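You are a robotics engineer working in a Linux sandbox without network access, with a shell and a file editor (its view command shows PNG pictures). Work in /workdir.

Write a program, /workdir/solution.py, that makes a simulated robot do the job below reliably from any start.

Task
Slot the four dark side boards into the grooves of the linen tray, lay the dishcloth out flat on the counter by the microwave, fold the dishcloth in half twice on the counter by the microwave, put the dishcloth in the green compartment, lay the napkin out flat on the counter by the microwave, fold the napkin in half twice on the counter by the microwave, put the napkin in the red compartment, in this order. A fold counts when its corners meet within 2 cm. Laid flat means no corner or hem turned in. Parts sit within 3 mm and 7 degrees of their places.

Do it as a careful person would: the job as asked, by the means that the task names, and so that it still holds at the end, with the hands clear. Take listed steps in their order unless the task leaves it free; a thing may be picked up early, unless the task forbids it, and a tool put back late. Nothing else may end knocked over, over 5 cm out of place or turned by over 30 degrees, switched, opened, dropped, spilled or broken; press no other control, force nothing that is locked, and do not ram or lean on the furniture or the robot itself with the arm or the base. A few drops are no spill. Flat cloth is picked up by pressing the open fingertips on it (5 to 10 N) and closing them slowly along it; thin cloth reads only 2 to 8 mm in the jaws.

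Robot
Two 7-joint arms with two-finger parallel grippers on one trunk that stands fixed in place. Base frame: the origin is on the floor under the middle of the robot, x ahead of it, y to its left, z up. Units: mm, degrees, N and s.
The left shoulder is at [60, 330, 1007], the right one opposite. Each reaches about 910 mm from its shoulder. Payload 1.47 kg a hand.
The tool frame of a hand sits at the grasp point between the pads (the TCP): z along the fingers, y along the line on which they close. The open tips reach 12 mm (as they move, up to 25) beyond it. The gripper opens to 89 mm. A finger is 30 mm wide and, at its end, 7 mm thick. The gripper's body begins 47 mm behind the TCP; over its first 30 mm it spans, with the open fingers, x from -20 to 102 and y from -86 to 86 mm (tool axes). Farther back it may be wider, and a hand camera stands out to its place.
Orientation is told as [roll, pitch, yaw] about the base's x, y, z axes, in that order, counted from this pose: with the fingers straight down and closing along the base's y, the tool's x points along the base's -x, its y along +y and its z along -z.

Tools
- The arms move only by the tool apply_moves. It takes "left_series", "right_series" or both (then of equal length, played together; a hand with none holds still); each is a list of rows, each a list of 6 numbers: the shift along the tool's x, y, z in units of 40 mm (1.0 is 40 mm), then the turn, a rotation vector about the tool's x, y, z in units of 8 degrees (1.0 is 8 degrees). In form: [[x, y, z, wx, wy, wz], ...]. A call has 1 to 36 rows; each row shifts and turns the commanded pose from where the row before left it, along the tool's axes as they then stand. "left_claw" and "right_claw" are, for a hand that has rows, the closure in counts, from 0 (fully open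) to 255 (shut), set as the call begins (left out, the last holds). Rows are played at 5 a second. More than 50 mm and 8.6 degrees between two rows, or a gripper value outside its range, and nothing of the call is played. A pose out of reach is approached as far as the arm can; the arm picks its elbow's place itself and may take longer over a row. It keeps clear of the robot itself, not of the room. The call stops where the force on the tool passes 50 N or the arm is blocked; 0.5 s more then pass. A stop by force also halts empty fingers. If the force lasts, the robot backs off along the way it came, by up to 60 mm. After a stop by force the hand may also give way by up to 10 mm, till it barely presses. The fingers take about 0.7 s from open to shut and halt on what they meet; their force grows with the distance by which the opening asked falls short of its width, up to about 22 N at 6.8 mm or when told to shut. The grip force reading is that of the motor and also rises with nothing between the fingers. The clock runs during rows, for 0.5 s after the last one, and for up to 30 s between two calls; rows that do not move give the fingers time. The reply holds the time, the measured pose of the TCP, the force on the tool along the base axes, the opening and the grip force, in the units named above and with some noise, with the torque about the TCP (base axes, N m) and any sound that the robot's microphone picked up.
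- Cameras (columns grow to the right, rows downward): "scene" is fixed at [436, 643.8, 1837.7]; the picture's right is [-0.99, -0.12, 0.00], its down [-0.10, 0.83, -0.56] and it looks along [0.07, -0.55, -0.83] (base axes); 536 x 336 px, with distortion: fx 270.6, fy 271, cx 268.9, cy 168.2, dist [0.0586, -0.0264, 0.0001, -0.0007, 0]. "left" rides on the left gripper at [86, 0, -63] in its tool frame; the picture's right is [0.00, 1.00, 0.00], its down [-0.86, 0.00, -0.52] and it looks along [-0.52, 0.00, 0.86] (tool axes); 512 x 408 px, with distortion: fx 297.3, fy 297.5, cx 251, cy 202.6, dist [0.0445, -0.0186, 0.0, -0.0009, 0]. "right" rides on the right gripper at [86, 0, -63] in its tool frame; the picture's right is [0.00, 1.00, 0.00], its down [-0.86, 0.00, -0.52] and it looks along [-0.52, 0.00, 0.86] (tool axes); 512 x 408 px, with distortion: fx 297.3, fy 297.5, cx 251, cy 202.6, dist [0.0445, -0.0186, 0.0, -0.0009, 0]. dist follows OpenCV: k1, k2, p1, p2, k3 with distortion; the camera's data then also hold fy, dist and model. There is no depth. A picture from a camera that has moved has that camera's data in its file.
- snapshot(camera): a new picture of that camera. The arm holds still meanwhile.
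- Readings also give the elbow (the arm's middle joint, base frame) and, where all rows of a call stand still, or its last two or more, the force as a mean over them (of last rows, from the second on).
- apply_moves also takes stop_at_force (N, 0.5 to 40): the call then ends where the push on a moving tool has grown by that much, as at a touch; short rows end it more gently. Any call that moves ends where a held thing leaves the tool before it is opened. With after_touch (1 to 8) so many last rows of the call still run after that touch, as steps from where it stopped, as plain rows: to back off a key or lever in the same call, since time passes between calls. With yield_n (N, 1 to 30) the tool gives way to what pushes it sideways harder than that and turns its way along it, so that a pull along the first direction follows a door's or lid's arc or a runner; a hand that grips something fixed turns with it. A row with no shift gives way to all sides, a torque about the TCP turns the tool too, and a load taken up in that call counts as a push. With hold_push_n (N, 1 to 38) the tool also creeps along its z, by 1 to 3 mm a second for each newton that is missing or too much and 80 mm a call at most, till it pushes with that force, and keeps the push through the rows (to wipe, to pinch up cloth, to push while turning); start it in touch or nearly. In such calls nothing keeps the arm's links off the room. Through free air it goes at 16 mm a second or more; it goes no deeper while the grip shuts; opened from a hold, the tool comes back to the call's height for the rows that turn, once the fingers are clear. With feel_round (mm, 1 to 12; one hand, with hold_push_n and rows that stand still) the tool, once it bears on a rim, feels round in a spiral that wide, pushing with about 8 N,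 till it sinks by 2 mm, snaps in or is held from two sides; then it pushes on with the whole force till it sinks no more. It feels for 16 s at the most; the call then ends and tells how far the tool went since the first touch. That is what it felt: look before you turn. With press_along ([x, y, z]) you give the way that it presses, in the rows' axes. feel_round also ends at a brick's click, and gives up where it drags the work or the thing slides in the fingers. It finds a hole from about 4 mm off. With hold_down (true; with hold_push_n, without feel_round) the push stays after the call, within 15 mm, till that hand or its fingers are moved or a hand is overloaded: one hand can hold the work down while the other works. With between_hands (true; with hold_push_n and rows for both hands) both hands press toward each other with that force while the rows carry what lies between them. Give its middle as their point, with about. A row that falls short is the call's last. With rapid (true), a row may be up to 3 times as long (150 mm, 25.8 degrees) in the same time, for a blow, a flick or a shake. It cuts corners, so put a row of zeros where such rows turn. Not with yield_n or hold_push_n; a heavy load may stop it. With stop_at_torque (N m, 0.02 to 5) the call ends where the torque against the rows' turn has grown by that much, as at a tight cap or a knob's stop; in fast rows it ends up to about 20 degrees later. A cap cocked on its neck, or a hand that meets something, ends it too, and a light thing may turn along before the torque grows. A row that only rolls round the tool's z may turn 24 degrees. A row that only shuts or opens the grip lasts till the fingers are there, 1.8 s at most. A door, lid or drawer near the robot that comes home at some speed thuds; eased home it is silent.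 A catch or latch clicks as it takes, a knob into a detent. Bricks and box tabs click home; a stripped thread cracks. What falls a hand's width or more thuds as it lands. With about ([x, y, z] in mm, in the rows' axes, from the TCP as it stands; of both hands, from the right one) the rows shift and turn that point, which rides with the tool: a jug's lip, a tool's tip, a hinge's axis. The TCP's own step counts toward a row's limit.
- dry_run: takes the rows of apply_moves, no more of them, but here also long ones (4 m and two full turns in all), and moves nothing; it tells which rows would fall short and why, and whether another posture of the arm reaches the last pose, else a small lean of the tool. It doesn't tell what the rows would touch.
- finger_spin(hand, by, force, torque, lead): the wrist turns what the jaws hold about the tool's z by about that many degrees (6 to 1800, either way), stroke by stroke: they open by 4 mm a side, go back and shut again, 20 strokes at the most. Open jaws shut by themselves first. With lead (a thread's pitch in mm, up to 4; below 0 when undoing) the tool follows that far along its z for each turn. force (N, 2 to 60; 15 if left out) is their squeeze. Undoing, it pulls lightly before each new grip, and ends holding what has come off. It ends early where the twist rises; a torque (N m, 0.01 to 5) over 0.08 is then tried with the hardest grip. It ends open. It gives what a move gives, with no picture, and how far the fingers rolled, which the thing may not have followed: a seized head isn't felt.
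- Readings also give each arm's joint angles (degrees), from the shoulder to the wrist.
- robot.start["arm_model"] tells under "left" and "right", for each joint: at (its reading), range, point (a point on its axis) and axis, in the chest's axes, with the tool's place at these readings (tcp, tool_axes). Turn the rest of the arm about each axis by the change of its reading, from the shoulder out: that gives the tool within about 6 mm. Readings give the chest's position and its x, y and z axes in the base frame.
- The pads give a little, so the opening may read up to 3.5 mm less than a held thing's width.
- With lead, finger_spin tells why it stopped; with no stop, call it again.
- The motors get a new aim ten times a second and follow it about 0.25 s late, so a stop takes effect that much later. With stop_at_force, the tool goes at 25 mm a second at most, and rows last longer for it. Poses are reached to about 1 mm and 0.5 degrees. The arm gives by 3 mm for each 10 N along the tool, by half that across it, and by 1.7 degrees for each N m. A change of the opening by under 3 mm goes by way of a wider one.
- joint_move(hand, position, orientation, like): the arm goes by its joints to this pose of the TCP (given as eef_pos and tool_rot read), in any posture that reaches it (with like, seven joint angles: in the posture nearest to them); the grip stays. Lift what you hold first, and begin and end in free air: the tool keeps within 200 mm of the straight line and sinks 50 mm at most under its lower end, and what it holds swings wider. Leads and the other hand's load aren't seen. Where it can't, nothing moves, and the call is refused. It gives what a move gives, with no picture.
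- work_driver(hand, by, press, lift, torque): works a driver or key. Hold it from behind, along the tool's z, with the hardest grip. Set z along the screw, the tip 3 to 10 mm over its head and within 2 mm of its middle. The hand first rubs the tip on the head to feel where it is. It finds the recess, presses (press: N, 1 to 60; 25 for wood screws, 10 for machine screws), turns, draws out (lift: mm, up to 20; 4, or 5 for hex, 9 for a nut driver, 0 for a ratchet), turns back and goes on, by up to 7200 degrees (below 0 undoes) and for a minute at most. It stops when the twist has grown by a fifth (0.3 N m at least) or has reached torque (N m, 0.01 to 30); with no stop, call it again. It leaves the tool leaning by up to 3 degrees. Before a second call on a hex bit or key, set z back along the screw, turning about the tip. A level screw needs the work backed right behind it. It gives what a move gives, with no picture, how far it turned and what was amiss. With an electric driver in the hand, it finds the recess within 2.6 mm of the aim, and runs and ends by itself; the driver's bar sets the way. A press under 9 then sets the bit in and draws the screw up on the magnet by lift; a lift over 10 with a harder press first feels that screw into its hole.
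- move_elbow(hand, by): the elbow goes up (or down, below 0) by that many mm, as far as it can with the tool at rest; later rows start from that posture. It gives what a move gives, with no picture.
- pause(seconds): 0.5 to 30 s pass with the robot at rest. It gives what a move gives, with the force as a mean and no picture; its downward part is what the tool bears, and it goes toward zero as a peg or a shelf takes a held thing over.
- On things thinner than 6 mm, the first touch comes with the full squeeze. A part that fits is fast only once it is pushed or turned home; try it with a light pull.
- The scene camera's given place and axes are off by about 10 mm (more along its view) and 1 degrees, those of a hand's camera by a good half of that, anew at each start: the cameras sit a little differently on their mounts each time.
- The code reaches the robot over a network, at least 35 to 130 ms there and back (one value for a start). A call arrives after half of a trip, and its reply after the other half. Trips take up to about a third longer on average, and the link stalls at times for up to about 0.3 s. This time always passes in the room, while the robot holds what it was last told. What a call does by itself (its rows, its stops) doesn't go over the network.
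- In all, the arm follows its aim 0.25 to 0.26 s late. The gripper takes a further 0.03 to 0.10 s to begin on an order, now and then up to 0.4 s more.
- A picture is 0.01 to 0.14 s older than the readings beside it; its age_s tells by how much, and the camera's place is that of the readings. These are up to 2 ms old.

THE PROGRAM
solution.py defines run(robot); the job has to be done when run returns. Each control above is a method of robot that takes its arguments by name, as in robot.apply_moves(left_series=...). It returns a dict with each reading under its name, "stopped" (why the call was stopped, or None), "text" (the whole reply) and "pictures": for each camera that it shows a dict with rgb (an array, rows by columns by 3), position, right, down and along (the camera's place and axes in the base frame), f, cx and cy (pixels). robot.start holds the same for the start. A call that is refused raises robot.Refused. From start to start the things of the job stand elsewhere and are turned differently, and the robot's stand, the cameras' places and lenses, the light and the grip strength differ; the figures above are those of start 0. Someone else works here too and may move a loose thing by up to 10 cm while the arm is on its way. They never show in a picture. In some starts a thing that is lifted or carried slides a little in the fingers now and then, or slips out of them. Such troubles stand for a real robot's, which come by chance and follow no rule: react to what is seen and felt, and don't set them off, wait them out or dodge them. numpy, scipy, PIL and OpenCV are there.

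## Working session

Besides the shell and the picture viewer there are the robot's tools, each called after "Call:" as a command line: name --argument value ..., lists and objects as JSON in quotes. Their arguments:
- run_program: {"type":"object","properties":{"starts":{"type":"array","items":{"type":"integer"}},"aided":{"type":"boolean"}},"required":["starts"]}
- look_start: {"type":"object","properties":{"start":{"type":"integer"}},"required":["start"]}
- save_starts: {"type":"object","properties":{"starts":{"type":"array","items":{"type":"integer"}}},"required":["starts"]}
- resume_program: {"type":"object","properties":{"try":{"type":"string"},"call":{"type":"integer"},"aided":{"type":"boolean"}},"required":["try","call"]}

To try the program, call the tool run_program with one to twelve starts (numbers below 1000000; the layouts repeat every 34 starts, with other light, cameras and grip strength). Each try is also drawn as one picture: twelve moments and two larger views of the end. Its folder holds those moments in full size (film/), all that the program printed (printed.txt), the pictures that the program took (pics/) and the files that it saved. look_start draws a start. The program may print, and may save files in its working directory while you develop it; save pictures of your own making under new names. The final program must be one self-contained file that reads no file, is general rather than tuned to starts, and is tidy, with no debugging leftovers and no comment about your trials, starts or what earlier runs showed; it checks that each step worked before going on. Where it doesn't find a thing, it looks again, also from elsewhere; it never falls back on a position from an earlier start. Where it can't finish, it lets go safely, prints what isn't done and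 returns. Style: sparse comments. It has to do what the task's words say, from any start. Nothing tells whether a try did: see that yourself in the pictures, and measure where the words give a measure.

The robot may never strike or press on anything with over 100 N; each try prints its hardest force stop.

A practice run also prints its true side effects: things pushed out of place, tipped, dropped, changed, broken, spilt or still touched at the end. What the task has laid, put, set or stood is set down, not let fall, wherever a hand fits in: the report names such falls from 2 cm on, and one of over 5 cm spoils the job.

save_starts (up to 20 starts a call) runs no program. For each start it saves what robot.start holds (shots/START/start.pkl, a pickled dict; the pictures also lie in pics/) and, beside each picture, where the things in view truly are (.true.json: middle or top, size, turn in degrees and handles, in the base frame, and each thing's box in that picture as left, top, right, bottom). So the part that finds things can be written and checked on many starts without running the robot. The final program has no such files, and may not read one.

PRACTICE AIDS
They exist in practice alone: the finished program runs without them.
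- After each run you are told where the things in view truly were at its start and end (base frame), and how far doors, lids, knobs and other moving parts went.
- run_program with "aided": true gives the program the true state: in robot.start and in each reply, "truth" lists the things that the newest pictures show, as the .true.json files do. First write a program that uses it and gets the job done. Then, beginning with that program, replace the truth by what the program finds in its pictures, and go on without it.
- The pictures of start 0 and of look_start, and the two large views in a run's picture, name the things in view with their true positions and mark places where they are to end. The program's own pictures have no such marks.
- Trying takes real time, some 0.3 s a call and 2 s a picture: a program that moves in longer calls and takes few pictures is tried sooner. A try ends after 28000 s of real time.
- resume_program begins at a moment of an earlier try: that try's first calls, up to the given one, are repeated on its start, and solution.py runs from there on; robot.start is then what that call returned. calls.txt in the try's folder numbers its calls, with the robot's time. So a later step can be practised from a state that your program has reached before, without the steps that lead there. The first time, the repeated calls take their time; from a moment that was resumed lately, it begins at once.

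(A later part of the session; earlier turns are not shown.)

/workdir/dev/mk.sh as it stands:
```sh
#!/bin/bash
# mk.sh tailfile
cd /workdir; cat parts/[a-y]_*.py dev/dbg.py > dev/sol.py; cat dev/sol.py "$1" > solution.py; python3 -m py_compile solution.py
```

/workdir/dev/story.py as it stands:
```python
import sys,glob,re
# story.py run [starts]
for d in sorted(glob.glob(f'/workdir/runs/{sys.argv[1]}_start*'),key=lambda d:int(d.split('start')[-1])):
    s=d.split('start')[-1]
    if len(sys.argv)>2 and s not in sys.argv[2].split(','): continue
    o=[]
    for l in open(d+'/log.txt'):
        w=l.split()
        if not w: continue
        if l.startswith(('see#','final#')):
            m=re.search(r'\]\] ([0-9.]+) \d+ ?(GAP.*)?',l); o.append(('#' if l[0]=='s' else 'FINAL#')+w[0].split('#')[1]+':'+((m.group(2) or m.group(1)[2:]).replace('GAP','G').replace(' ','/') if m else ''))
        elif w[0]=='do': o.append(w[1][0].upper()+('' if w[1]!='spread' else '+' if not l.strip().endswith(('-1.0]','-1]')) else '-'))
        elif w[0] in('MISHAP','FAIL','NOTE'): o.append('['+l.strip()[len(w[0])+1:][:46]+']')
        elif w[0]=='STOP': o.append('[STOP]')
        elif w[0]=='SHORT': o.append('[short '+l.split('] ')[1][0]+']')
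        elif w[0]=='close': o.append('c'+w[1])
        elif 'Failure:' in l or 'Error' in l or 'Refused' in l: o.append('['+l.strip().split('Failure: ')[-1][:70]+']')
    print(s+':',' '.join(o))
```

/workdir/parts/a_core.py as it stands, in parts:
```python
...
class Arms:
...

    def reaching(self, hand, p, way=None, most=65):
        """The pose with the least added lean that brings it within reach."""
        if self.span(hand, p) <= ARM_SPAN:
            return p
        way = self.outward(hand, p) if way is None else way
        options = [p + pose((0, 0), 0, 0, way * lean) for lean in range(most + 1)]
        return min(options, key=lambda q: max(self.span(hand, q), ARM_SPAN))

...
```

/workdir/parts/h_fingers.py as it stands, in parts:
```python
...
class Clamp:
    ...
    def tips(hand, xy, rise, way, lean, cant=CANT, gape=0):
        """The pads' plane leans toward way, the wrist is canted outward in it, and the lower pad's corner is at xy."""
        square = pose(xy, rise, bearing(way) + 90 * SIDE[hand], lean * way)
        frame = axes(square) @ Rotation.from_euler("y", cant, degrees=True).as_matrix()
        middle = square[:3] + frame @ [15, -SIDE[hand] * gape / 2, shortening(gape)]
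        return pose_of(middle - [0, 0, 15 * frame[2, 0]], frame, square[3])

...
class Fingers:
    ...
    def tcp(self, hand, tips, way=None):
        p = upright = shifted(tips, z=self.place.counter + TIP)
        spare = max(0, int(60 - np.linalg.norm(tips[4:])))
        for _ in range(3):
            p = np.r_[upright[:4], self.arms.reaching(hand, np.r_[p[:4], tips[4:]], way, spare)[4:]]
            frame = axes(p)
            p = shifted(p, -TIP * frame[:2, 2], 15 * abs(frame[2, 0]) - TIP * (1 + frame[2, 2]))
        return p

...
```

```bash
cd /workdir && cat dev/ed.py; python3 - <<'P'
import re
p='/workdir/parts/a_core.py'; s=open(p).read()
s=s.replace("def reaching(self, hand, p, way=None, most=65):","def reaching(self, hand, p, way=None, most=70):")
s=s.replace("for lean in range(most + 1)]","for lean in range(max(0, int(most - np.linalg.norm(p[4:]))) + 1)]")
open(p,'w').write(s)
p='/workdir/parts/h_fingers.py'; s=open(p).read()
s=s.replace("        spare = max(0, int(60 - np.linalg.norm(tips[4:])))\n","").replace("way, spare)[4:]]","way, 60)[4:]]")
open(p,'w').write(s)
P
dev/mk.sh dev/t_b1.py; python3 dev/mock.py | grep -v spread
```

```text
def sub(f,a,b):
    f='/workdir/'+f; s=open(f).read(); assert a in s,(f,a); open(f,'w').write(s.replace(a,b,1))
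def between(f,a,b,new):
    f='/workdir/'+f; s=open(f).read(); i=s.index(a); j=s.index(b,i+1) if b else len(s); open(f,'w').write(s[:i]+new+s[j:])
(0, 0)
(50, 50)
  reach right [ 611.  333. 1170.  -85.   39.   47.] 646 136
  reach right [ 625.  354. 1169.  -72.   43.   52.] 657 122
(0, 100)
  reach right [ 563.  382. 1170.  -85.   36.   52.] 651 140
  reach right [ 576.  403. 1170.  -72.   39.   56.] 664 127
(-50, -50)
(-50, 50)
```

Call:
run_program --starts '[2,7,15,22,26,34,35,37,39,48,56,67]' --aided true

```text
start 2: the program ran to its end; ended at 502 s after 269 calls; force stops 12, the hardest at 50 N; side effects: none; picture: runs/049_start2/film.png
truly, at the start (base frame, mm): side board middle [497.0, -388.0, 942.0], turned 5.0 degrees; side board middle [500.0, -422.0, 942.0], turned 5.0 degrees; side board middle [503.0, -456.0, 942.0], turned 5.0 degrees; side board middle [505.0, -490.0, 942.0], turned 5.0 degrees; dishcloth middle [631.0, 150.0, 929.0], its own corners [[591.0, 243.0, 929.0], [699.0, 179.0, 911.0], [693.0, 146.0, 920.0], [516.0, 171.0, 911.0]], 26% lying open; counter by the microwave top [630.0, 250.0, 910.0], turned -90.0 degrees; green compartment top [502.0, -242.0, 926.0], turned -90.0 degrees; napkin middle [775.0, 393.0, 933.0], its own corners [[786.0, 369.0, 911.0], [751.0, 288.0, 913.0], [796.0, 324.0, 911.0], [776.0, 477.0, 911.0]], 20% lying open; red compartment top [502.0, -48.0, 926.0], turned -90.0 degrees; linen tray middle [505.0, -145.0, 933.0], turned -90.0 degrees; slotted rack middle [501.0, -439.0, 918.0], turned -85.0 degrees
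truly, at the end (base frame, mm): side board middle [497.0, -388.0, 942.0], turned 5.0 degrees; side board middle [500.0, -422.0, 942.0], turned 5.0 degrees; side board middle [503.0, -456.0, 942.0], turned 5.0 degrees; side board middle [505.0, -490.0, 942.0], turned 5.0 degrees; dishcloth middle [415.0, 220.0, 915.0], its own corners [[342.0, 283.0, 913.0], [346.0, 288.0, 917.0], [349.0, 288.0, 909.0], [349.0, 285.0, 911.0]], 26% lying open; counter by the microwave top [630.0, 250.0, 910.0], turned -90.0 degrees; green compartment top [505.0, -241.0, 926.0], turned -89.0 degrees; napkin middle [775.0, 393.0, 933.0], its own corners [[786.0, 369.0, 911.0], [751.0, 288.0, 913.0], [796.0, 324.0, 911.0], [776.0, 477.0, 911.0]], 20% lying open; red compartment top [503.0, -47.0, 926.0], turned -89.0 degrees; slotted rack middle [501.0, -439.0, 918.0], turned -85.0 degrees; cheddar strip middle [457.0, -572.0, 920.0], turned -2.0 degrees; cheddar strip middle [553.0, -572.0, 920.0], turned 2.0 degrees; ham strip middle [457.0, -644.0, 921.0], turned -2.0 degrees; linen tray middle [507.0, -144.0, 933.0], turned -89.0 degrees; ham strip middle [553.0, -644.0, 921.0], turned 2.0 degrees; bread slice middle [712.0, -269.0, 928.0]
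truly, parts that move: microwave power dial turns from 0 (shut) to 180 (open) degrees: 180 at the start, 180 to 180 on the way, 180 at the end; microwave door turns from 0 (shut) to 100 (open) degrees: 0 at the start, 0 to 0 on the way, 0 at the end; microwave timer dial turns from 0 (shut) to 300 (open) degrees: 0 at the start, 0 to 0 on the way, 0 at the end; left cabinet drawer slides from 0 (shut) to 475 (open) mm: 0 at the start, 0 to 0 on the way, 0 at the end

start 7: the program ran to its end; ended at 392 s after 252 calls; force stops 2, the hardest at 50 N; side effects: ln dishcloth is still touched; picture: runs/049_start7/film.png
truly, at the start (base frame, mm): side board middle [539.0, -344.0, 942.0], turned -2.0 degrees; side board middle [538.0, -378.0, 942.0], turned -2.0 degrees; side board middle [537.0, -412.0, 942.0], turned -2.0 degrees; side board middle [536.0, -446.0, 942.0], turned -2.0 degrees; dishcloth middle [681.0, 200.0, 929.0], its own corners [[641.0, 293.0, 929.0], [749.0, 229.0, 911.0], [743.0, 196.0, 920.0], [566.0, 221.0, 911.0]], 26% lying open; counter by the microwave top [680.0, 300.0, 910.0], turned -90.0 degrees; green compartment top [552.0, -192.0, 926.0], turned -90.0 degrees; napkin middle [825.0, 443.0, 933.0], its own corners [[836.0, 419.0, 911.0], [801.0, 338.0, 913.0], [846.0, 374.0, 911.0], [826.0, 527.0, 911.0]], 20% lying open; red compartment top [552.0, 2.0, 926.0], turned -90.0 degrees; linen tray middle [555.0, -95.0, 933.0], turned -90.0 degrees; slotted rack middle [538.0, -395.0, 918.0], turned -92.0 degrees
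truly, at the end (base frame, mm): side board middle [648.0, -194.0, 942.0], turned 90.0 degrees; side board middle [647.0, 1.0, 942.0], turned 90.0 degrees; side board middle [550.0, 98.0, 942.0], turned 0.0 degrees; side board middle [551.0, -290.0, 942.0], turned 0.0 degrees; dishcloth middle [453.0, 198.0, 965.0], its own corners [[436.0, 233.0, 1039.0], [440.0, 254.0, 1029.0], [437.0, 239.0, 1043.0], [441.0, 255.0, 1020.0]], 12% lying open; counter by the microwave top [680.0, 300.0, 910.0], turned -90.0 degrees; green compartment top [551.0, -193.0, 926.0], turned -90.0 degrees; napkin middle [825.0, 443.0, 933.0], its own corners [[836.0, 419.0, 911.0], [801.0, 338.0, 913.0], [846.0, 374.0, 911.0], [826.0, 527.0, 911.0]], 20% lying open; red compartment top [550.0, 1.0, 926.0], turned -90.0 degrees; linen tray middle [553.0, -96.0, 933.0], turned -90.0 degrees; left cabinet drawer middle [642.0, 255.0, 778.0], slid to 0.0 (shut 0.0, open 475.0); bread slice middle [760.0, -63.0, 928.0]
truly, parts that move: microwave power dial turns from 0 (shut) to 180 (open) degrees: 180 at the start, 180 to 180 on the way, 180 at the end; microwave timer dial turns from 0 (shut) to 300 (open) degrees: 0 at the start, 0 to 0 on the way, 0 at the end; microwave door turns from 0 (shut) to 100 (open) degrees: 0 at the start, 0 to 0 on the way, 0 at the end; left cabinet drawer slides from 0 (shut) to 475 (open) mm: 0 at the start, 0 to 0 on the way, 0 at the end

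start 15: the program ran to its end; ended at 483 s after 285 calls; force stops 2, the hardest at 50 N; side effects: none; picture: runs/049_start15/film.png
truly, at the start (base frame, mm): side board middle [441.0, -349.0, 942.0], turned -3.0 degrees; side board middle [439.0, -383.0, 942.0], turned -3.0 degrees; side board middle [437.0, -417.0, 942.0], turned -3.0 degrees; side board middle [435.0, -451.0, 942.0], turned -3.0 degrees; dishcloth middle [581.0, 200.0, 929.0], its own corners [[541.0, 293.0, 929.0], [649.0, 229.0, 911.0], [643.0, 196.0, 920.0], [466.0, 221.0, 911.0]], 26% lying open; counter by the microwave top [580.0, 300.0, 910.0], turned -90.0 degrees; green compartment top [452.0, -192.0, 926.0], turned -90.0 degrees; napkin middle [725.0, 443.0, 933.0], its own corners [[736.0, 419.0, 911.0], [701.0, 338.0, 913.0], [746.0, 374.0, 911.0], [726.0, 527.0, 911.0]], 20% lying open; red compartment top [452.0, 2.0, 926.0], turned -90.0 degrees; linen tray middle [455.0, -95.0, 933.0], turned -90.0 degrees; slotted rack middle [438.0, -400.0, 918.0], turned -93.0 degrees; bread slice middle [662.0, -219.0, 928.0]; bread slice middle [660.0, -63.0, 928.0]; plastic board middle [720.0, -140.0, 915.0], turned -90.0 degrees
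truly, at the end (base frame, mm): side board middle [549.0, -193.0, 942.0], turned 90.0 degrees; side board middle [549.0, 3.0, 942.0], turned 90.0 degrees; side board middle [452.0, 99.0, 942.0], turned 0.0 degrees; side board middle [451.0, -289.0, 942.0], turned 0.0 degrees; dishcloth middle [450.0, -196.0, 931.0], its own corners [[371.0, -150.0, 937.0], [384.0, -130.0, 935.0], [379.0, -131.0, 939.0], [384.0, -129.0, 931.0]], 26% lying open; counter by the microwave top [580.0, 300.0, 910.0], turned -90.0 degrees; green compartment top [452.0, -193.0, 926.0], turned -90.0 degrees; napkin middle [399.0, 231.0, 923.0], its own corners [[396.0, 323.0, 911.0], [345.0, 185.0, 923.0], [397.0, 267.0, 936.0], [325.0, 199.0, 938.0]], 23% lying open; red compartment top [452.0, 1.0, 926.0], turned -90.0 degrees; slotted rack middle [438.0, -399.0, 918.0], turned -93.0 degrees; cheddar strip middle [503.0, -522.0, 920.0], turned 2.0 degrees; cheddar strip middle [407.0, -522.0, 920.0], turned -2.0 degrees; ham strip middle [503.0, -594.0, 921.0], turned 2.0 degrees; ham strip middle [407.0, -594.0, 921.0], turned -2.0 degrees; filling tray middle [455.0, -630.0, 914.0], turned -90.0 degrees; high heat spatula middle [750.0, -405.0, 926.0], turned 177.0 degrees
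truly, parts that move: left cabinet drawer slides from 0 (shut) to 475 (open) mm: 0 at the start, 0 to 0 on the way, 0 at the end; microwave door turns from 0 (shut) to 100 (open) degrees: 0 at the start, 0 to 0 on the way, 0 at the end; microwave power dial turns from 0 (shut) to 180 (open) degrees: 180 at the start, 180 to 180 on the way, 180 at the end; microwave timer dial turns from 0 (shut) to 300 (open) degrees: 0 at the start, 0 to 0 on the way, 0 at the end; middle cabinet drawer slides from 0 (shut) to 475 (open) mm: 0 at the start, 0 to 0 on the way, 0 at the end

start 22: the program ran to its end; ended at 602 s after 339 calls; force stops 5, the hardest at 50 N; side effects: none; picture: runs/049_start22/film.png
truly, at the start (base frame, mm): side board middle [503.0, -395.0, 942.0], turned -1.0 degrees; side board middle [502.0, -429.0, 942.0], turned -1.0 degrees; side board middle [501.0, -463.0, 942.0], turned -1.0 degrees; side board middle [500.0, -497.0, 942.0], turned -1.0 degrees; dishcloth middle [631.0, 150.0, 929.0], its own corners [[591.0, 243.0, 929.0], [699.0, 179.0, 911.0], [693.0, 146.0, 920.0], [516.0, 171.0, 911.0]], 26% lying open; counter by the microwave top [630.0, 250.0, 910.0], turned -90.0 degrees; green compartment top [502.0, -242.0, 926.0], turned -90.0 degrees; napkin middle [775.0, 393.0, 933.0], its own corners [[786.0, 369.0, 911.0], [751.0, 288.0, 913.0], [796.0, 324.0, 911.0], [776.0, 477.0, 911.0]], 20% lying open; red compartment top [502.0, -48.0, 926.0], turned -90.0 degrees; linen tray middle [505.0, -145.0, 933.0], turned -90.0 degrees; slotted rack middle [501.0, -446.0, 918.0], turned -91.0 degrees; bread slice middle [712.0, -269.0, 928.0]; cheddar strip middle [457.0, -572.0, 920.0], turned -2.0 degrees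; bread slice middle [710.0, -113.0, 928.0]; cheddar strip middle [553.0, -572.0, 920.0], turned 2.0 degrees; middle cabinet drawer middle [592.0, -365.0, 778.0], slid to 0.0 (shut 0.0, open 475.0)
truly, at the end (base frame, mm): side board middle [503.0, -395.0, 942.0], turned -1.0 degrees; side board middle [502.0, -429.0, 942.0], turned -1.0 degrees; side board middle [501.0, -463.0, 942.0], turned -1.0 degrees; side board middle [500.0, -497.0, 942.0], turned -1.0 degrees; dishcloth middle [505.0, -240.0, 931.0], its own corners [[436.0, -178.0, 928.0], [436.0, -179.0, 939.0], [432.0, -172.0, 933.0], [432.0, -180.0, 931.0]], 27% lying open; counter by the microwave top [630.0, 250.0, 910.0], turned -90.0 degrees; green compartment top [505.0, -241.0, 926.0], turned -89.0 degrees; napkin middle [470.0, 202.0, 915.0], its own corners [[404.0, 306.0, 914.0], [498.0, 152.0, 920.0], [369.0, 195.0, 911.0], [405.0, 306.0, 913.0]], 33% lying open; red compartment top [503.0, -47.0, 926.0], turned -89.0 degrees; slotted rack middle [501.0, -446.0, 918.0], turned -91.0 degrees; cheddar strip middle [457.0, -572.0, 920.0], turned -2.0 degrees; cheddar strip middle [553.0, -572.0, 920.0], turned 2.0 degrees; ham strip middle [457.0, -644.0, 921.0], turned -2.0 degrees; linen tray middle [507.0, -144.0, 933.0], turned -89.0 degrees; ham strip middle [553.0, -644.0, 921.0], turned 2.0 degrees; bread slice middle [712.0, -269.0, 928.0]
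truly, parts that move: middle cabinet drawer slides from 0 (shut) to 475 (open) mm: 0 at the start, 0 to 0 on the way, 0 at the end; microwave power dial turns from 0 (shut) to 180 (open) degrees: 180 at the start, 180 to 180 on the way, 180 at the end; microwave timer dial turns from 0 (shut) to 300 (open) degrees: 0 at the start, 0 to 0 on the way, 0 at the end; microwave door turns from 0 (shut) to 100 (open) degrees: 0 at the start, 0 to 0 on the way, 0 at the end; left cabinet drawer slides from 0 (shut) to 475 (open) mm: 0 at the start, 0 to 0 on the way, 0 at the end

start 26: the program ran to its end; ended at 609 s after 302 calls; force stops 15, the hardest at 50 N; side effects: none; picture: runs/049_start26/film.png
truly, at the start (base frame, mm): side board middle [509.0, -403.0, 942.0], turned 0.0 degrees; side board middle [509.0, -437.0, 942.0], turned 0.0 degrees; side board middle [509.0, -471.0, 942.0], turned 0.0 degrees; side board middle [509.0, -505.0, 942.0], turned 0.0 degrees; dishcloth middle [631.0, 150.0, 929.0], its own corners [[591.0, 243.0, 929.0], [698.0, 179.0, 911.0], [693.0, 146.0, 920.0], [516.0, 171.0, 911.0]], 26% lying open; counter by the microwave top [630.0, 250.0, 910.0], turned -90.0 degrees; green compartment top [502.0, -242.0, 926.0], turned -90.0 degrees; napkin middle [775.0, 393.0, 933.0], its own corners [[786.0, 369.0, 911.0], [751.0, 288.0, 913.0], [796.0, 324.0, 911.0], [776.0, 477.0, 911.0]], 20% lying open; red compartment top [502.0, -48.0, 926.0], turned -90.0 degrees; linen tray middle [505.0, -145.0, 933.0], turned -90.0 degrees; slotted rack middle [509.0, -454.0, 918.0], turned -90.0 degrees
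truly, at the end (base frame, mm): side board middle [509.0, -403.0, 942.0], turned 0.0 degrees; side board middle [509.0, -437.0, 942.0], turned 0.0 degrees; side board middle [509.0, -471.0, 942.0], turned 0.0 degrees; side board middle [509.0, -505.0, 942.0], turned 0.0 degrees; dishcloth middle [481.0, 200.0, 911.0], its own corners [[622.0, 270.0, 911.0], [338.0, 264.0, 907.0], [336.0, 266.0, 908.0], [615.0, 269.0, 914.0]], 52% lying open; counter by the microwave top [630.0, 250.0, 910.0], turned -90.0 degrees; green compartment top [502.0, -242.0, 926.0], turned -90.0 degrees; napkin middle [775.0, 393.0, 933.0], its own corners [[786.0, 369.0, 911.0], [751.0, 288.0, 913.0], [796.0, 324.0, 911.0], [776.0, 477.0, 911.0]], 20% lying open; red compartment top [502.0, -48.0, 926.0], turned -90.0 degrees; slotted rack middle [509.0, -454.0, 918.0], turned -90.0 degrees; cheddar strip middle [457.0, -572.0, 920.0], turned -2.0 degrees; cheddar strip middle [553.0, -572.0, 920.0], turned 2.0 degrees; ham strip middle [457.0, -644.0, 921.0], turned -2.0 degrees; linen tray middle [505.0, -145.0, 933.0], turned -90.0 degrees; ham strip middle [553.0, -644.0, 921.0], turned 2.0 degrees; bread slice middle [712.0, -269.0, 928.0]
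truly, parts that move: microwave power dial turns from 0 (shut) to 180 (open) degrees: 180 at the start, 180 to 180 on the way, 180 at the end; microwave door turns from 0 (shut) to 100 (open) degrees: 0 at the start, 0 to 0 on the way, 0 at the end

start 34: the program ran to its end; ended at 574 s after 367 calls; force stops 2, the hardest at 50 N; side effects: none; picture: runs/049_start34/film.png
truly, at the start (base frame, mm): side board middle [509.0, -393.0, 942.0], turned -4.0 degrees; side board middle [506.0, -427.0, 942.0], turned -4.0 degrees; side board middle [504.0, -461.0, 942.0], turned -4.0 degrees; side board middle [501.0, -495.0, 942.0], turned -4.0 degrees; dishcloth middle [631.0, 150.0, 929.0], its own corners [[591.0, 243.0, 929.0], [698.0, 179.0, 911.0], [693.0, 146.0, 920.0], [516.0, 171.0, 911.0]], 26% lying open; counter by the microwave top [630.0, 250.0, 910.0], turned -90.0 degrees; green compartment top [502.0, -242.0, 926.0], turned -90.0 degrees; napkin middle [775.0, 393.0, 933.0], its own corners [[786.0, 369.0, 911.0], [751.0, 288.0, 913.0], [796.0, 324.0, 911.0], [776.0, 477.0, 911.0]], 20% lying open; red compartment top [502.0, -48.0, 926.0], turned -90.0 degrees; linen tray middle [505.0, -145.0, 933.0], turned -90.0 degrees; slotted rack middle [505.0, -444.0, 918.0], turned -94.0 degrees
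truly, at the end (base frame, mm): side board middle [598.0, -244.0, 942.0], turned 90.0 degrees; side board middle [599.0, -49.0, 942.0], turned 90.0 degrees; side board middle [502.0, 48.0, 942.0], turned 0.0 degrees; side board middle [502.0, -340.0, 942.0], turned 0.0 degrees; dishcloth middle [491.0, -244.0, 936.0], its own corners [[443.0, -173.0, 934.0], [445.0, -171.0, 943.0], [448.0, -173.0, 928.0], [445.0, -180.0, 927.0]], 21% lying open; counter by the microwave top [630.0, 250.0, 910.0], turned -90.0 degrees; green compartment top [502.0, -243.0, 926.0], turned -90.0 degrees; napkin middle [775.0, 393.0, 933.0], its own corners [[786.0, 369.0, 911.0], [751.0, 288.0, 913.0], [796.0, 324.0, 911.0], [776.0, 477.0, 911.0]], 20% lying open; red compartment top [502.0, -49.0, 926.0], turned -90.0 degrees; slotted rack middle [505.0, -438.0, 918.0], turned -94.0 degrees; cheddar strip middle [457.0, -572.0, 920.0], turned -2.0 degrees; cheddar strip middle [553.0, -572.0, 920.0], turned 2.0 degrees; linen tray middle [505.0, -146.0, 933.0], turned -90.0 degrees; ham strip middle [457.0, -644.0, 921.0], turned -2.0 degrees; microwave door middle [918.0, 296.0, 1052.0], turned to 0.0 degrees (shut 0.0, open 100.0); ham strip middle [553.0, -644.0, 921.0], turned 2.0 degrees
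truly, parts that move: microwave power dial turns from 0 (shut) to 180 (open) degrees: 180 at the start, 180 to 180 on the way, 180 at the end; microwave door turns from 0 (shut) to 100 (open) degrees: 0 at the start, 0 to 0 on the way, 0 at the end; left cabinet drawer slides from 0 (shut) to 475 (open) mm: 0 at the start, 0 to 0 on the way, 0 at the end

start 35: the program ran to its end; ended at 568 s after 308 calls; force stops 1, the hardest at 50 N; side effects: none; picture: runs/049_start35/film.png
truly, at the start (base frame, mm): side board middle [502.0, -380.0, 942.0], turned -3.0 degrees; side board middle [500.0, -414.0, 942.0], turned -3.0 degrees; side board middle [498.0, -448.0, 942.0], turned -3.0 degrees; side board middle [496.0, -482.0, 942.0], turned -3.0 degrees; dishcloth middle [631.0, 150.0, 929.0], its own corners [[591.0, 243.0, 929.0], [699.0, 179.0, 911.0], [693.0, 146.0, 920.0], [516.0, 171.0, 911.0]], 26% lying open; counter by the microwave top [630.0, 250.0, 910.0], turned -90.0 degrees; green compartment top [502.0, -242.0, 926.0], turned -90.0 degrees; napkin middle [775.0, 393.0, 933.0], its own corners [[786.0, 369.0, 911.0], [751.0, 288.0, 913.0], [796.0, 324.0, 911.0], [776.0, 477.0, 911.0]], 20% lying open; red compartment top [502.0, -48.0, 926.0], turned -90.0 degrees; ham strip middle [457.0, -644.0, 921.0], turned -2.0 degrees; cheddar strip middle [457.0, -572.0, 920.0], turned -2.0 degrees; tomato slice middle [457.0, -716.0, 921.0], turned -2.0 degrees; filling tray middle [505.0, -680.0, 914.0], turned -90.0 degrees; mozzarella slice middle [457.0, -788.0, 921.0], turned -2.0 degrees; ham strip middle [553.0, -644.0, 921.0], turned 2.0 degrees; cheddar strip middle [553.0, -572.0, 920.0], turned 2.0 degrees
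truly, at the end (base frame, mm): side board middle [502.0, -380.0, 942.0], turned -3.0 degrees; side board middle [500.0, -414.0, 942.0], turned -3.0 degrees; side board middle [498.0, -448.0, 942.0], turned -3.0 degrees; side board middle [496.0, -482.0, 942.0], turned -3.0 degrees; dishcloth middle [492.0, -231.0, 952.0], its own corners [[561.0, -259.0, 927.0], [445.0, -235.0, 927.0], [424.0, -210.0, 927.0], [550.0, -220.0, 930.0]], 19% lying open; counter by the microwave top [630.0, 250.0, 910.0], turned -90.0 degrees; green compartment top [505.0, -241.0, 926.0], turned -89.0 degrees; napkin middle [518.0, -39.0, 933.0], its own corners [[472.0, 18.0, 928.0], [441.0, 18.0, 937.0], [445.0, 23.0, 938.0], [479.0, 39.0, 928.0]], 27% lying open; red compartment top [503.0, -47.0, 926.0], turned -89.0 degrees; slotted rack middle [499.0, -431.0, 918.0], turned -93.0 degrees; linen tray middle [507.0, -144.0, 933.0], turned -89.0 degrees; cheddar strip middle [457.0, -572.0, 920.0], turned -2.0 degrees; cheddar strip middle [553.0, -572.0, 920.0], turned 2.0 degrees; bread slice middle [710.0, -113.0, 928.0]; ham strip middle [457.0, -644.0, 921.0], turned -2.0 degrees; ham strip middle [553.0, -644.0, 921.0], turned 2.0 degrees
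truly, parts that move: microwave power dial turns from 0 (shut) to 180 (open) degrees: 180 at the start, 180 to 180 on the way, 180 at the end; microwave door turns from 0 (shut) to 100 (open) degrees: 0 at the start, 0 to 0 on the way, 0 at the end; microwave timer dial turns from 0 (shut) to 300 (open) degrees: 0 at the start, 0 to 0 on the way, 0 at the end; left cabinet drawer slides from 0 (shut) to 475 (open) mm: 0 at the start, 0 to 0 on the way, 0 at the end; middle cabinet drawer slides from 0 (shut) to 475 (open) mm: 0 at the start, 0 to 0 on the way, 0 at the end

start 37: the program ran to its end; ended at 612 s after 367 calls; force stops 0; side effects: none; picture: runs/049_start37/film.png
truly, at the start (base frame, mm): side board middle [530.0, -336.0, 942.0], turned 5.0 degrees; side board middle [533.0, -370.0, 942.0], turned 5.0 degrees; side board middle [536.0, -404.0, 942.0], turned 5.0 degrees; side board middle [539.0, -438.0, 942.0], turned 5.0 degrees; dishcloth middle [681.0, 200.0, 929.0], its own corners [[641.0, 293.0, 929.0], [749.0, 229.0, 911.0], [743.0, 196.0, 920.0], [566.0, 221.0, 911.0]], 26% lying open; counter by the microwave top [680.0, 300.0, 910.0], turned -90.0 degrees; green compartment top [552.0, -192.0, 926.0], turned -90.0 degrees; napkin middle [825.0, 443.0, 933.0], its own corners [[836.0, 419.0, 911.0], [801.0, 338.0, 913.0], [846.0, 374.0, 911.0], [826.0, 527.0, 911.0]], 20% lying open; red compartment top [552.0, 2.0, 926.0], turned -90.0 degrees; linen tray middle [555.0, -95.0, 933.0], turned -90.0 degrees; slotted rack middle [535.0, -387.0, 918.0], turned -85.0 degrees
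truly, at the end (base frame, mm): side board middle [650.0, -195.0, 942.0], turned 90.0 degrees; side board middle [647.0, 2.0, 942.0], turned 90.0 degrees; side board middle [554.0, 97.0, 948.0], turned 1.0 degrees; side board middle [554.0, -292.0, 942.0], turned 1.0 degrees; dishcloth middle [574.0, -201.0, 953.0], its own corners [[540.0, -180.0, 927.0], [581.0, -133.0, 934.0], [507.0, -202.0, 927.0], [515.0, -209.0, 927.0]], 18% lying open; counter by the microwave top [680.0, 300.0, 910.0], turned -90.0 degrees; green compartment top [552.0, -195.0, 926.0], turned -90.0 degrees; napkin middle [545.0, -6.0, 933.0], its own corners [[513.0, -7.0, 927.0], [483.0, 65.0, 932.0], [478.0, 58.0, 927.0], [491.0, 61.0, 926.0]], 24% lying open; red compartment top [551.0, -1.0, 926.0], turned -90.0 degrees; linen tray middle [555.0, -97.0, 933.0], turned -90.0 degrees; slotted rack middle [534.0, -387.0, 918.0], turned -85.0 degrees; cheddar strip middle [507.0, -522.0, 920.0], turned -2.0 degrees; cheddar strip middle [603.0, -522.0, 920.0], turned 2.0 degrees; ham strip middle [507.0, -594.0, 921.0], turned -2.0 degrees; bread slice middle [760.0, -63.0, 928.0]; ham strip middle [603.0, -594.0, 921.0], turned 2.0 degrees
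truly, parts that move: microwave power dial turns from 0 (shut) to 180 (open) degrees: 180 at the start, 180 to 180 on the way, 180 at the end; microwave door turns from 0 (shut) to 100 (open) degrees: 0 at the start, 0 to 0 on the way, 0 at the end; microwave timer dial turns from 0 (shut) to 300 (open) degrees: 0 at the start, 0 to 0 on the way, 0 at the end; left cabinet drawer slides from 0 (shut) to 475 (open) mm: 0 at the start, 0 to 0 on the way, 0 at the end; middle cabinet drawer slides from 0 (shut) to 475 (open) mm: 0 at the start, 0 to 0 on the way, 0 at the end

start 39: the program ran to its end; ended at 477 s after 274 calls; force stops 6, the hardest at 50 N; side effects: none; picture: runs/049_start39/film.png
truly, at the start (base frame, mm): side board middle [451.0, -331.0, 942.0], turned 4.0 degrees; side board middle [454.0, -365.0, 942.0], turned 4.0 degrees; side board middle [456.0, -399.0, 942.0], turned 4.0 degrees; side board middle [458.0, -433.0, 942.0], turned 4.0 degrees; dishcloth middle [581.0, 200.0, 929.0], its own corners [[541.0, 293.0, 929.0], [649.0, 229.0, 911.0], [643.0, 196.0, 920.0], [466.0, 221.0, 911.0]], 26% lying open; counter by the microwave top [580.0, 300.0, 910.0], turned -90.0 degrees; green compartment top [452.0, -192.0, 926.0], turned -90.0 degrees; napkin middle [725.0, 443.0, 933.0], its own corners [[736.0, 419.0, 911.0], [701.0, 338.0, 913.0], [746.0, 374.0, 911.0], [726.0, 527.0, 911.0]], 20% lying open; red compartment top [452.0, 2.0, 926.0], turned -90.0 degrees; linen tray middle [455.0, -95.0, 933.0], turned -90.0 degrees; slotted rack middle [455.0, -382.0, 918.0], turned -86.0 degrees
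truly, at the end (base frame, mm): side board middle [451.0, -331.0, 942.0], turned 4.0 degrees; side board middle [454.0, -365.0, 942.0], turned 4.0 degrees; side board middle [456.0, -399.0, 942.0], turned 4.0 degrees; side board middle [458.0, -433.0, 942.0], turned 4.0 degrees; dishcloth middle [443.0, -194.0, 931.0], its own corners [[370.0, -134.0, 936.0], [375.0, -127.0, 937.0], [376.0, -123.0, 937.0], [372.0, -134.0, 933.0]], 26% lying open; counter by the microwave top [580.0, 300.0, 910.0], turned -90.0 degrees; green compartment top [452.0, -192.0, 926.0], turned -90.0 degrees; napkin middle [465.0, 371.0, 920.0], its own corners [[463.0, 368.0, 911.0], [496.0, 213.0, 915.0], [617.0, 456.0, 911.0], [345.0, 447.0, 916.0]], 51% lying open; red compartment top [452.0, 2.0, 926.0], turned -90.0 degrees; slotted rack middle [455.0, -382.0, 918.0], turned -86.0 degrees; cheddar strip middle [503.0, -522.0, 920.0], turned 2.0 degrees; cheddar strip middle [407.0, -522.0, 920.0], turned -2.0 degrees; ham strip middle [503.0, -594.0, 921.0], turned 2.0 degrees; ham strip middle [407.0, -594.0, 921.0], turned -2.0 degrees; filling tray middle [455.0, -630.0, 914.0], turned -90.0 degrees; high heat spatula middle [750.0, -405.0, 926.0], turned 177.0 degrees
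truly, parts that move: microwave door turns from 0 (shut) to 100 (open) degrees: 0 at the start, 0 to 0 on the way, 0 at the end; left cabinet drawer slides from 0 (shut) to 475 (open) mm: 0 at the start, 0 to 0 on the way, 0 at the end; microwave power dial turns from 0 (shut) to 180 (open) degrees: 180 at the start, 180 to 180 on the way, 180 at the end; microwave timer dial turns from 0 (shut) to 300 (open) degrees: 0 at the start, 0 to 0 on the way, 0 at the end; middle cabinet drawer slides from 0 (shut) to 475 (open) mm: 0 at the start, 0 to 0 on the way, 0 at the end

start 48: the program ran to its end; ended at 566 s after 333 calls; force stops 3, the hardest at 53 N; side effects: none; picture: runs/049_start48/film.png
truly, at the start (base frame, mm): side board middle [454.0, -439.0, 942.0], turned 5.0 degrees; side board middle [457.0, -473.0, 942.0], turned 5.0 degrees; side board middle [460.0, -507.0, 942.0], turned 5.0 degrees; side board middle [463.0, -540.0, 942.0], turned 5.0 degrees; dishcloth middle [581.0, 100.0, 929.0], its own corners [[541.0, 193.0, 929.0], [648.0, 129.0, 911.0], [643.0, 96.0, 920.0], [466.0, 121.0, 911.0]], 26% lying open; counter by the microwave top [580.0, 200.0, 910.0], turned -90.0 degrees; green compartment top [452.0, -292.0, 926.0], turned -90.0 degrees; napkin middle [725.0, 343.0, 933.0], its own corners [[736.0, 319.0, 911.0], [701.0, 238.0, 913.0], [746.0, 274.0, 911.0], [726.0, 427.0, 911.0]], 20% lying open; red compartment top [452.0, -98.0, 926.0], turned -90.0 degrees; linen tray middle [455.0, -195.0, 933.0], turned -90.0 degrees; slotted rack middle [458.0, -490.0, 918.0], turned -85.0 degrees; left cabinet drawer middle [542.0, 155.0, 778.0], slid to 0.0 (shut 0.0, open 475.0); bread slice middle [660.0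, -163.0, 928.0]
truly, at the end (base frame, mm): side board middle [454.0, -439.0, 942.0], turned 5.0 degrees; side board middle [457.0, -473.0, 942.0], turned 5.0 degrees; side board middle [460.0, -507.0, 942.0], turned 5.0 degrees; side board middle [463.0, -540.0, 942.0], turned 5.0 degrees; dishcloth middle [473.0, -280.0, 953.0], its own corners [[394.0, -314.0, 927.0], [436.0, -287.0, 927.0], [507.0, -307.0, 927.0], [550.0, -349.0, 952.0]], 17% lying open; green compartment top [452.0, -292.0, 926.0], turned -90.0 degrees; napkin middle [442.0, -98.0, 930.0], its own corners [[377.0, -28.0, 943.0], [392.0, -44.0, 929.0], [376.0, -33.0, 930.0], [372.0, -29.0, 932.0]], 27% lying open; red compartment top [452.0, -98.0, 926.0], turned -90.0 degrees; linen tray middle [455.0, -195.0, 933.0], turned -90.0 degrees; slotted rack middle [458.0, -490.0, 918.0], turned -85.0 degrees; bread slice middle [662.0, -319.0, 928.0]; bread slice middle [660.0, -163.0, 928.0]; cheddar strip middle [407.0, -622.0, 920.0], turned -2.0 degrees; cheddar strip middle [503.0, -622.0, 920.0], turned 2.0 degrees; plastic board middle [720.0, -240.0, 915.0], turned -90.0 degrees; high heat spatula middle [750.0, -505.0, 926.0], turned 177.0 degrees
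truly, parts that move: left cabinet drawer slides from 0 (shut) to 475 (open) mm: 0 at the start, 0 to 0 on the way, 0 at the end; microwave power dial turns from 0 (shut) to 180 (open) degrees: 180 at the start, 180 to 180 on the way, 180 at the end; middle cabinet drawer slides from 0 (shut) to 475 (open) mm: 0 at the start, 0 to 0 on the way, 0 at the end; microwave timer dial turns from 0 (shut) to 300 (open) degrees: 0 at the start, 0 to 0 on the way, 0 at the end; microwave door turns from 0 (shut) to 100 (open) degrees: 0 at the start, 0 to 0 on the way, 0 at the end

start 56: the program ran to its end; ended at 380 s after 264 calls; force stops 0; side effects: none; picture: runs/049_start56/film.png
truly, at the start (base frame, mm): side board middle [503.0, -395.0, 942.0], turned -1.0 degrees; side board middle [502.0, -429.0, 942.0], turned -1.0 degrees; side board middle [501.0, -463.0, 942.0], turned -1.0 degrees; side board middle [500.0, -497.0, 942.0], turned -1.0 degrees; dishcloth middle [631.0, 150.0, 929.0], its own corners [[591.0, 243.0, 929.0], [699.0, 179.0, 911.0], [693.0, 146.0, 920.0], [516.0, 171.0, 911.0]], 26% lying open; counter by the microwave top [630.0, 250.0, 910.0], turned -90.0 degrees; green compartment top [502.0, -242.0, 926.0], turned -90.0 degrees; napkin middle [775.0, 393.0, 933.0], its own corners [[786.0, 369.0, 911.0], [751.0, 288.0, 913.0], [796.0, 324.0, 911.0], [776.0, 477.0, 911.0]], 20% lying open; red compartment top [502.0, -48.0, 926.0], turned -90.0 degrees; linen tray middle [505.0, -145.0, 933.0], turned -90.0 degrees; slotted rack middle [501.0, -446.0, 918.0], turned -91.0 degrees
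truly, at the end (base frame, mm): side board middle [503.0, -395.0, 942.0], turned -1.0 degrees; side board middle [502.0, -429.0, 942.0], turned -1.0 degrees; side board middle [501.0, -463.0, 942.0], turned -1.0 degrees; side board middle [500.0, -497.0, 942.0], turned -1.0 degrees; dishcloth middle [509.0, -223.0, 949.0], its own corners [[544.0, -253.0, 931.0], [562.0, -236.0, 929.0], [476.0, -228.0, 927.0], [429.0, -223.0, 927.0]], 23% lying open; counter by the microwave top [630.0, 250.0, 910.0], turned -90.0 degrees; green compartment top [502.0, -242.0, 926.0], turned -90.0 degrees; napkin middle [493.0, 321.0, 920.0], its own corners [[582.0, 341.0, 937.0], [418.0, 280.0, 911.0], [387.0, 390.0, 917.0], [549.0, 386.0, 911.0]], 35% lying open; red compartment top [502.0, -48.0, 926.0], turned -90.0 degrees; slotted rack middle [501.0, -446.0, 918.0], turned -91.0 degrees; cheddar strip middle [457.0, -572.0, 920.0], turned -2.0 degrees; cheddar strip middle [553.0, -572.0, 920.0], turned 2.0 degrees; linen tray middle [505.0, -145.0, 933.0], turned -90.0 degrees; ham strip middle [457.0, -644.0, 921.0], turned -2.0 degrees; bread slice middle [712.0, -269.0, 928.0]; ham strip middle [553.0, -644.0, 921.0], turned 2.0 degrees
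truly, parts that move: microwave power dial turns from 0 (shut) to 180 (open) degrees: 180 at the start, 180 to 180 on the way, 180 at the end; middle cabinet drawer slides from 0 (shut) to 475 (open) mm: 0 at the start, 0 to 0 on the way, 0 at the end; left cabinet drawer slides from 0 (shut) to 475 (open) mm: 0 at the start, 0 to 0 on the way, 0 at the end; microwave timer dial turns from 0 (shut) to 300 (open) degrees: 0 at the start, 0 to 0 on the way, 0 at the end; microwave door turns from 0 (shut) to 100 (open) degrees: 0 at the start, 0 to 0 on the way, 0 at the end

start 67: the program ran to its end; ended at 371 s after 248 calls; force stops 0; side effects: none; picture: runs/049_start67/film.png
truly, at the start (base frame, mm): side board middle [516.0, -280.0, 942.0], turned 2.0 degrees; side board middle [517.0, -314.0, 942.0], turned 2.0 degrees; side board middle [518.0, -348.0, 942.0], turned 2.0 degrees; side board middle [520.0, -382.0, 942.0], turned 2.0 degrees; dishcloth middle [631.0, 250.0, 929.0], its own corners [[591.0, 343.0, 929.0], [699.0, 279.0, 911.0], [693.0, 246.0, 920.0], [516.0, 271.0, 911.0]], 26% lying open; counter by the microwave top [630.0, 350.0, 910.0], turned -90.0 degrees; green compartment top [502.0, -142.0, 926.0], turned -90.0 degrees; napkin middle [775.0, 493.0, 933.0], its own corners [[786.0, 469.0, 911.0], [751.0, 388.0, 913.0], [796.0, 424.0, 911.0], [776.0, 577.0, 911.0]], 20% lying open; red compartment top [502.0, 52.0, 926.0], turned -90.0 degrees; linen tray middle [505.0, -45.0, 933.0], turned -90.0 degrees; slotted rack middle [518.0, -331.0, 918.0], turned -88.0 degrees; bread slice middle [712.0, -169.0, 928.0]; bread slice middle [710.0, -13.0, 928.0]; cheddar strip middle [457.0, -472.0, 920.0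], turned -2.0 degrees
truly, at the end (base frame, mm): side board middle [516.0, -280.0, 942.0], turned 2.0 degrees; side board middle [517.0, -314.0, 942.0], turned 2.0 degrees; side board middle [518.0, -348.0, 942.0], turned 2.0 degrees; side board middle [520.0, -382.0, 942.0], turned 2.0 degrees; dishcloth middle [477.0, -129.0, 954.0], its own corners [[458.0, -101.0, 927.0], [526.0, -114.0, 927.0], [501.0, -108.0, 964.0], [449.0, -148.0, 927.0]], 17% lying open; counter by the microwave top [630.0, 350.0, 910.0], turned -90.0 degrees; green compartment top [502.0, -142.0, 926.0], turned -90.0 degrees; napkin middle [509.0, 408.0, 920.0], its own corners [[452.0, 361.0, 911.0], [663.0, 473.0, 930.0], [403.0, 502.0, 913.0], [486.0, 256.0, 914.0]], 42% lying open; red compartment top [502.0, 52.0, 926.0], turned -90.0 degrees; cheddar strip middle [457.0, -472.0, 920.0], turned -2.0 degrees; slotted rack middle [518.0, -331.0, 918.0], turned -88.0 degrees; cheddar strip middle [553.0, -472.0, 920.0], turned 2.0 degrees; ham strip middle [457.0, -544.0, 921.0], turned -2.0 degrees; ham strip middle [553.0, -544.0, 921.0], turned 2.0 degrees; filling tray middle [505.0, -580.0, 914.0], turned -90.0 degrees; tomato slice middle [457.0, -616.0, 921.0], turned -2.0 degrees
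truly, parts that move: left cabinet drawer slides from 0 (shut) to 475 (open) mm: 0 at the start, 0 to 0 on the way, 0 at the end; microwave power dial turns from 0 (shut) to 180 (open) degrees: 180 at the start, 180 to 180 on the way, 180 at the end; microwave door turns from 0 (shut) to 100 (open) degrees: 0 at the start, 0 to 0 on the way, 0 at the end; microwave timer dial turns from 0 (shut) to 300 (open) degrees: 0 at the start, 0 to 0 on the way, 0 at the end
```

```bash
cd /workdir; python3 dev/story.py 049 | sed -E 's/\[STOP\] //g; s/stopped in row/row/g'; for s in 2 26; do grep -m3 STOP runs/049_start$s/log.txt | cut -c1-250; done
```

```text
2: [splay] #1:26 D #2:61 S- #3:95 I I #4:98 #5:G2/10/15 [short r] #6:G2/5/12 [row 21 (left hand): the force on th] [short r] [short l] [short r] #7:G2/5/12 [short l] [short r] #8:G2/5/12 #10:G4/9 #11:G4/9 [row 22 (left hand): the force on th] #12:G4/9 [row 22 (left hand): the force on th] #13:G4/9 [row 22 (left hand): the force on th] #14:G4/9 [row 23 (left hand): the force on th] #15:G4/10 [row 22 (left hand): the force on th] #16:G4/10 [row 22 (left hand): the force on th] #17:G4/9 [row 23 (right hand): the arm was bl] #18:G4/9 [row 22 (left hand): the force on th] #19:G4/9 [row 23 (right hand): the arm was bl] #20:G4/9 [row 22 (left hand): the force on th] #21:G4/9 [row 22 (left hand): the force on th] #22:G4/9 [row 23 (left hand): the force on th] #23:G4/9 [row 23 (right hand): the arm was bl] #24:G4/9 [row 22 (left hand): the force on th] [it could not be laid flat and folded]
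7: [splay] #1:26 D #2:70 S- #3:97 I I #4:99 #5:G2/14/16 #6:G2/14/14 [row 22 (left hand): the force on th] #7:G2/14/14 [short l] [short r] #8:G2/14/14 [row 22 (left hand): the force on th] #9:G2/14/14 [short l] [short r] #10:G2/14/14 #12:G4/24 #13:G4/23 [short l] [short r] [short l] [short r] [raise Refused(got["refused"])] [Refused: row 1 steps farther than a row can; nothing moved]
15: [pat] #1:26 D #2:71 S- #3:96 I I #4:99 #5:G2/9/11 #6:G2/5/5 [row 22 (left hand): the force on th] #7:G2/5/5 #8:G2/4/5 [row 23 (left hand): the force on th] #9:G2/4/4 #10:G2/4/4 #12:G4/21 #13:G4/21 FINAL#14:G4/25 #15:20 D #16:27 S- [row 15 (left hand): the held thing ] #17:23 [enough]
22: [splay] #1:26 S- #2:40 S- #3:89 I I #4:96 #5:G2/6/12 #6:G2/1/9 [row 22 (left hand): the force on th] #7:G2/1/9 [row 10 (right hand): the arm was bl] #8:G2/1/9 #9:G2/1/9 [row 22 (left hand): the force on th] #10:G2/1/9 [row 10 (right hand): the arm was bl] #11:G2/1/9 #12:G2/1/9 [row 22 (left hand): the force on th] #13:G2/1/9 #14:G2/1/10 #16:G4/14 #17:G4/15 [row 23 (left hand): the force on th] #18:G4/14 FINAL#19:G4/11 #20:20 D #21:27 S- #22:94 I I #23:97 #24:G2/7/26 #25:G2/2/27 [row 22 (left hand): the force on th] #26:G2/2/27 [short l] [short r] #27:G2/2/27 #29:33 [enough]
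26: [pat] #1:26 D #2:63 S- #3:95 I I #4:97 #5:G2/14/14 #6:G2/6/7 [row 22 (left hand): the force on th] #7:G2/6/7 #8:G2/5/7 [row 22 (left hand): the force on th] #9:G2/5/7 #10:G2/5/7 [row 23 (left hand): the force on th] #11:G2/3/7 [row 10 (right hand): the arm was bl] #12:G2/3/7 #13:G2/4/7 [row 23 (left hand): the force on th] #14:G2/3/7 #15:G2/3/7 [row 22 (left hand): the force on th] #16:G2/3/7 #17:G2/3/7 [row 22 (left hand): the force on th] #18:G2/3/7 #19:G2/3/7 [row 22 (left hand): the force on th] #20:G2/3/7 #21:G2/3/7 [row 22 (left hand): the force on th] #22:G2/3/7 #23:G2/3/7 [row 22 (left hand): the force on th] #24:G2/3/7 #25:G2/4/8 [row 23 (left hand): the force on th] #26:G2/2/8 #27:G2/3/7 [row 22 (left hand): the force on th] #28:G2/3/7 #29:G2/3/7 [row 23 (left hand): the force on th] #30:G2/3/7 #31:G2/2/7 [row 23 (left hand): the force on th] #32:G2/3/7 #33:G2/3/7 [row 23 (left hand): the force on th] #34:G2/3/7 #35:G2/3/7 [row 22 (left hand): the force on th] [it could not be laid flat and folded]
34: [splay] #1:26 D #2:59 D #3:59 S- [flips -1.00 1.00] #4:76 S- #5:85 I I #6:87 S- #7:81 S+ #8:57 S- S- #9:95 I I #10:99 #11:G2/13/18 #12:G2/7/19 [row 23 (left hand): the force on th] #13:G2/8/17 [short l] [short r] #14:G2/8/17 [row 22 (left hand): the force on th] #15:G2/8/17 [short l] [short r] #16:G2/8/17 #18:G4/22 #19:G4/23 [short l] [short r] [short r] FINAL#20:G4/18 [short l] [short r] #21:20 [enough]
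35: [pat] #1:26 D #2:30 S- #3:60 D #4:53 S- #5:85 S- #6:86 S- S- #7:83 I I I #8:85 S+ #9:63 [enough] #10:63 #11:20 D #12:27 S- [row 13 (left hand): the held thing ] #13:28 S- #14:95 I I #15:97 #16:G2/9/16 #17:G2/10/11 [row 22 (right hand): the arm was bl] #18:G2/8/10 [short l] [short r] #19:G2/8/10 [row 22 (left hand): the force on th] #20:G2/8/10 [short l] [short r] #21:G2/8/10 #23:G4/16 #24:G4/32 FINAL#25:G4/44
37: [pat] #1:26 S- #2:44 S- [flips -1.00 1.00] #3:44 D #4:50 D #5:53 S- [row 10 (right hand): the arm was bl] #6:53 S- [short l] [short r] [short l] [short r] #7:35 D #8:36 [enough] #9:36 #10:20 D [the pinch came up empty] #11:21 D #12:25 S- #13:96 I I #14:97 #15:G2/9/15 #16:G2/6/8 [row 1 (left hand): the held thing l] [short r] [short l] [short r] #17:G2/4/8 #18:G2/4/7 #20:G4/17 #21:G4/16 FINAL#22:G4/78
39: [splay] #1:26 D #2:71 S- #3:97 I I #4:00 #5:G2/7/11 #6:G2/4/5 [row 23 (left hand): the force on th] #7:G2/4/4 #8:G2/4/4 [row 23 (left hand): the force on th] #9:G2/3/4 #10:G2/3/4 [row 23 (left hand): the force on th] #11:G2/3/4 #12:G2/3/4 [row 22 (left hand): the force on th] #13:G2/3/4 #14:G2/2/4 [row 23 (left hand): the force on th] #15:G2/2/4 #16:G2/3/4 [short r] [short l] [short r] #18:G4/10 #19:G4/8 #20:G4/9 [row 23 (left hand): the force on th] #21:G4/10 FINAL#22:G4/12 #23:20 D #24:28 D #25:30 D #26:51 [enough]
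48: [pat] #1:26 S- #2:40 S- #3:39 S- #4:45 D #5:44 D #6:45 S+ #7:45 S- S- #8:50 [enough] #9:50 #10:20 D #11:28 S- [row 14 (left hand): the force on th] #12:22 D #13:34 S- [short l] [short r] [short l] [short r] #14:91 I I #15:95 I #16:96 I #17:96 #18:G2/8/31 #19:G2/8/28 [row 23 (left hand): the force on th] #20:G2/8/28 #21:G2/8/27 [row 22 (left hand): the force on th] #22:G2/8/27 #23:G2/8/27 #25:G4/28 #26:G4/28 #27:G4/28 #28:G4/28 [short r] FINAL#29:G4/26
56: [splay] #1:26 D #2:58 D #3:59 S- [short l] [short r] [short l] [short r] #4:58 D #5:52 S- #6:79 D #7:87 S- #8:83 I I I #9:86 [enough] #10:86 #11:20 D #12:27 S- [row 15 (left hand): the held thing ] #13:25 D #14:27 D #15:27 D #16:29 S #17:35 D #18:35 [enough]
67: [pat] #1:26 D #2:30 S- #3:54 D #4:59 S- [row 6 (right hand): the held thing ] #5:31 D #6:31 D #7:30 D #8:30 [enough] #9:30 #10:20 D #11:27 S- [row 15 (right hand): the held thing] #12:25 S- [short l] #13:37 S- [flips -1.00 1.00] #14:51 S- #15:63 S- #16:40 D #17:42 [enough]
STOP 159.00 stopped in row 21 (left hand): the force on the tool passed its limit at 50 N (the readings are from after the stop); the commanded pose is now the measured one
STOP 255.40 stopped in row 22 (left hand): the force on the tool passed its limit at 50 N (the readings are from after the stop); the commanded pose is now the measured one
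STOP 274.00 stopped in row 22 (left hand): the force on the tool passed its limit at 50 N (the readings are from after the stop); the commanded pose is now the measured one
STOP 155.10 stopped in row 22 (left hand): the force on the tool passed its limit at 50 N (the readings are from after the stop); the commanded pose is now the measured one
STOP 185.10 stopped in row 22 (left hand): the force on the tool passed its limit at 50 N (the readings are from after the stop); the commanded pose is now the measured one
STOP 214.50 stopped in row 23 (left hand): the force on the tool passed its limit at 50 N (the readings are from after the stop); the commanded pose is now the measured one
```

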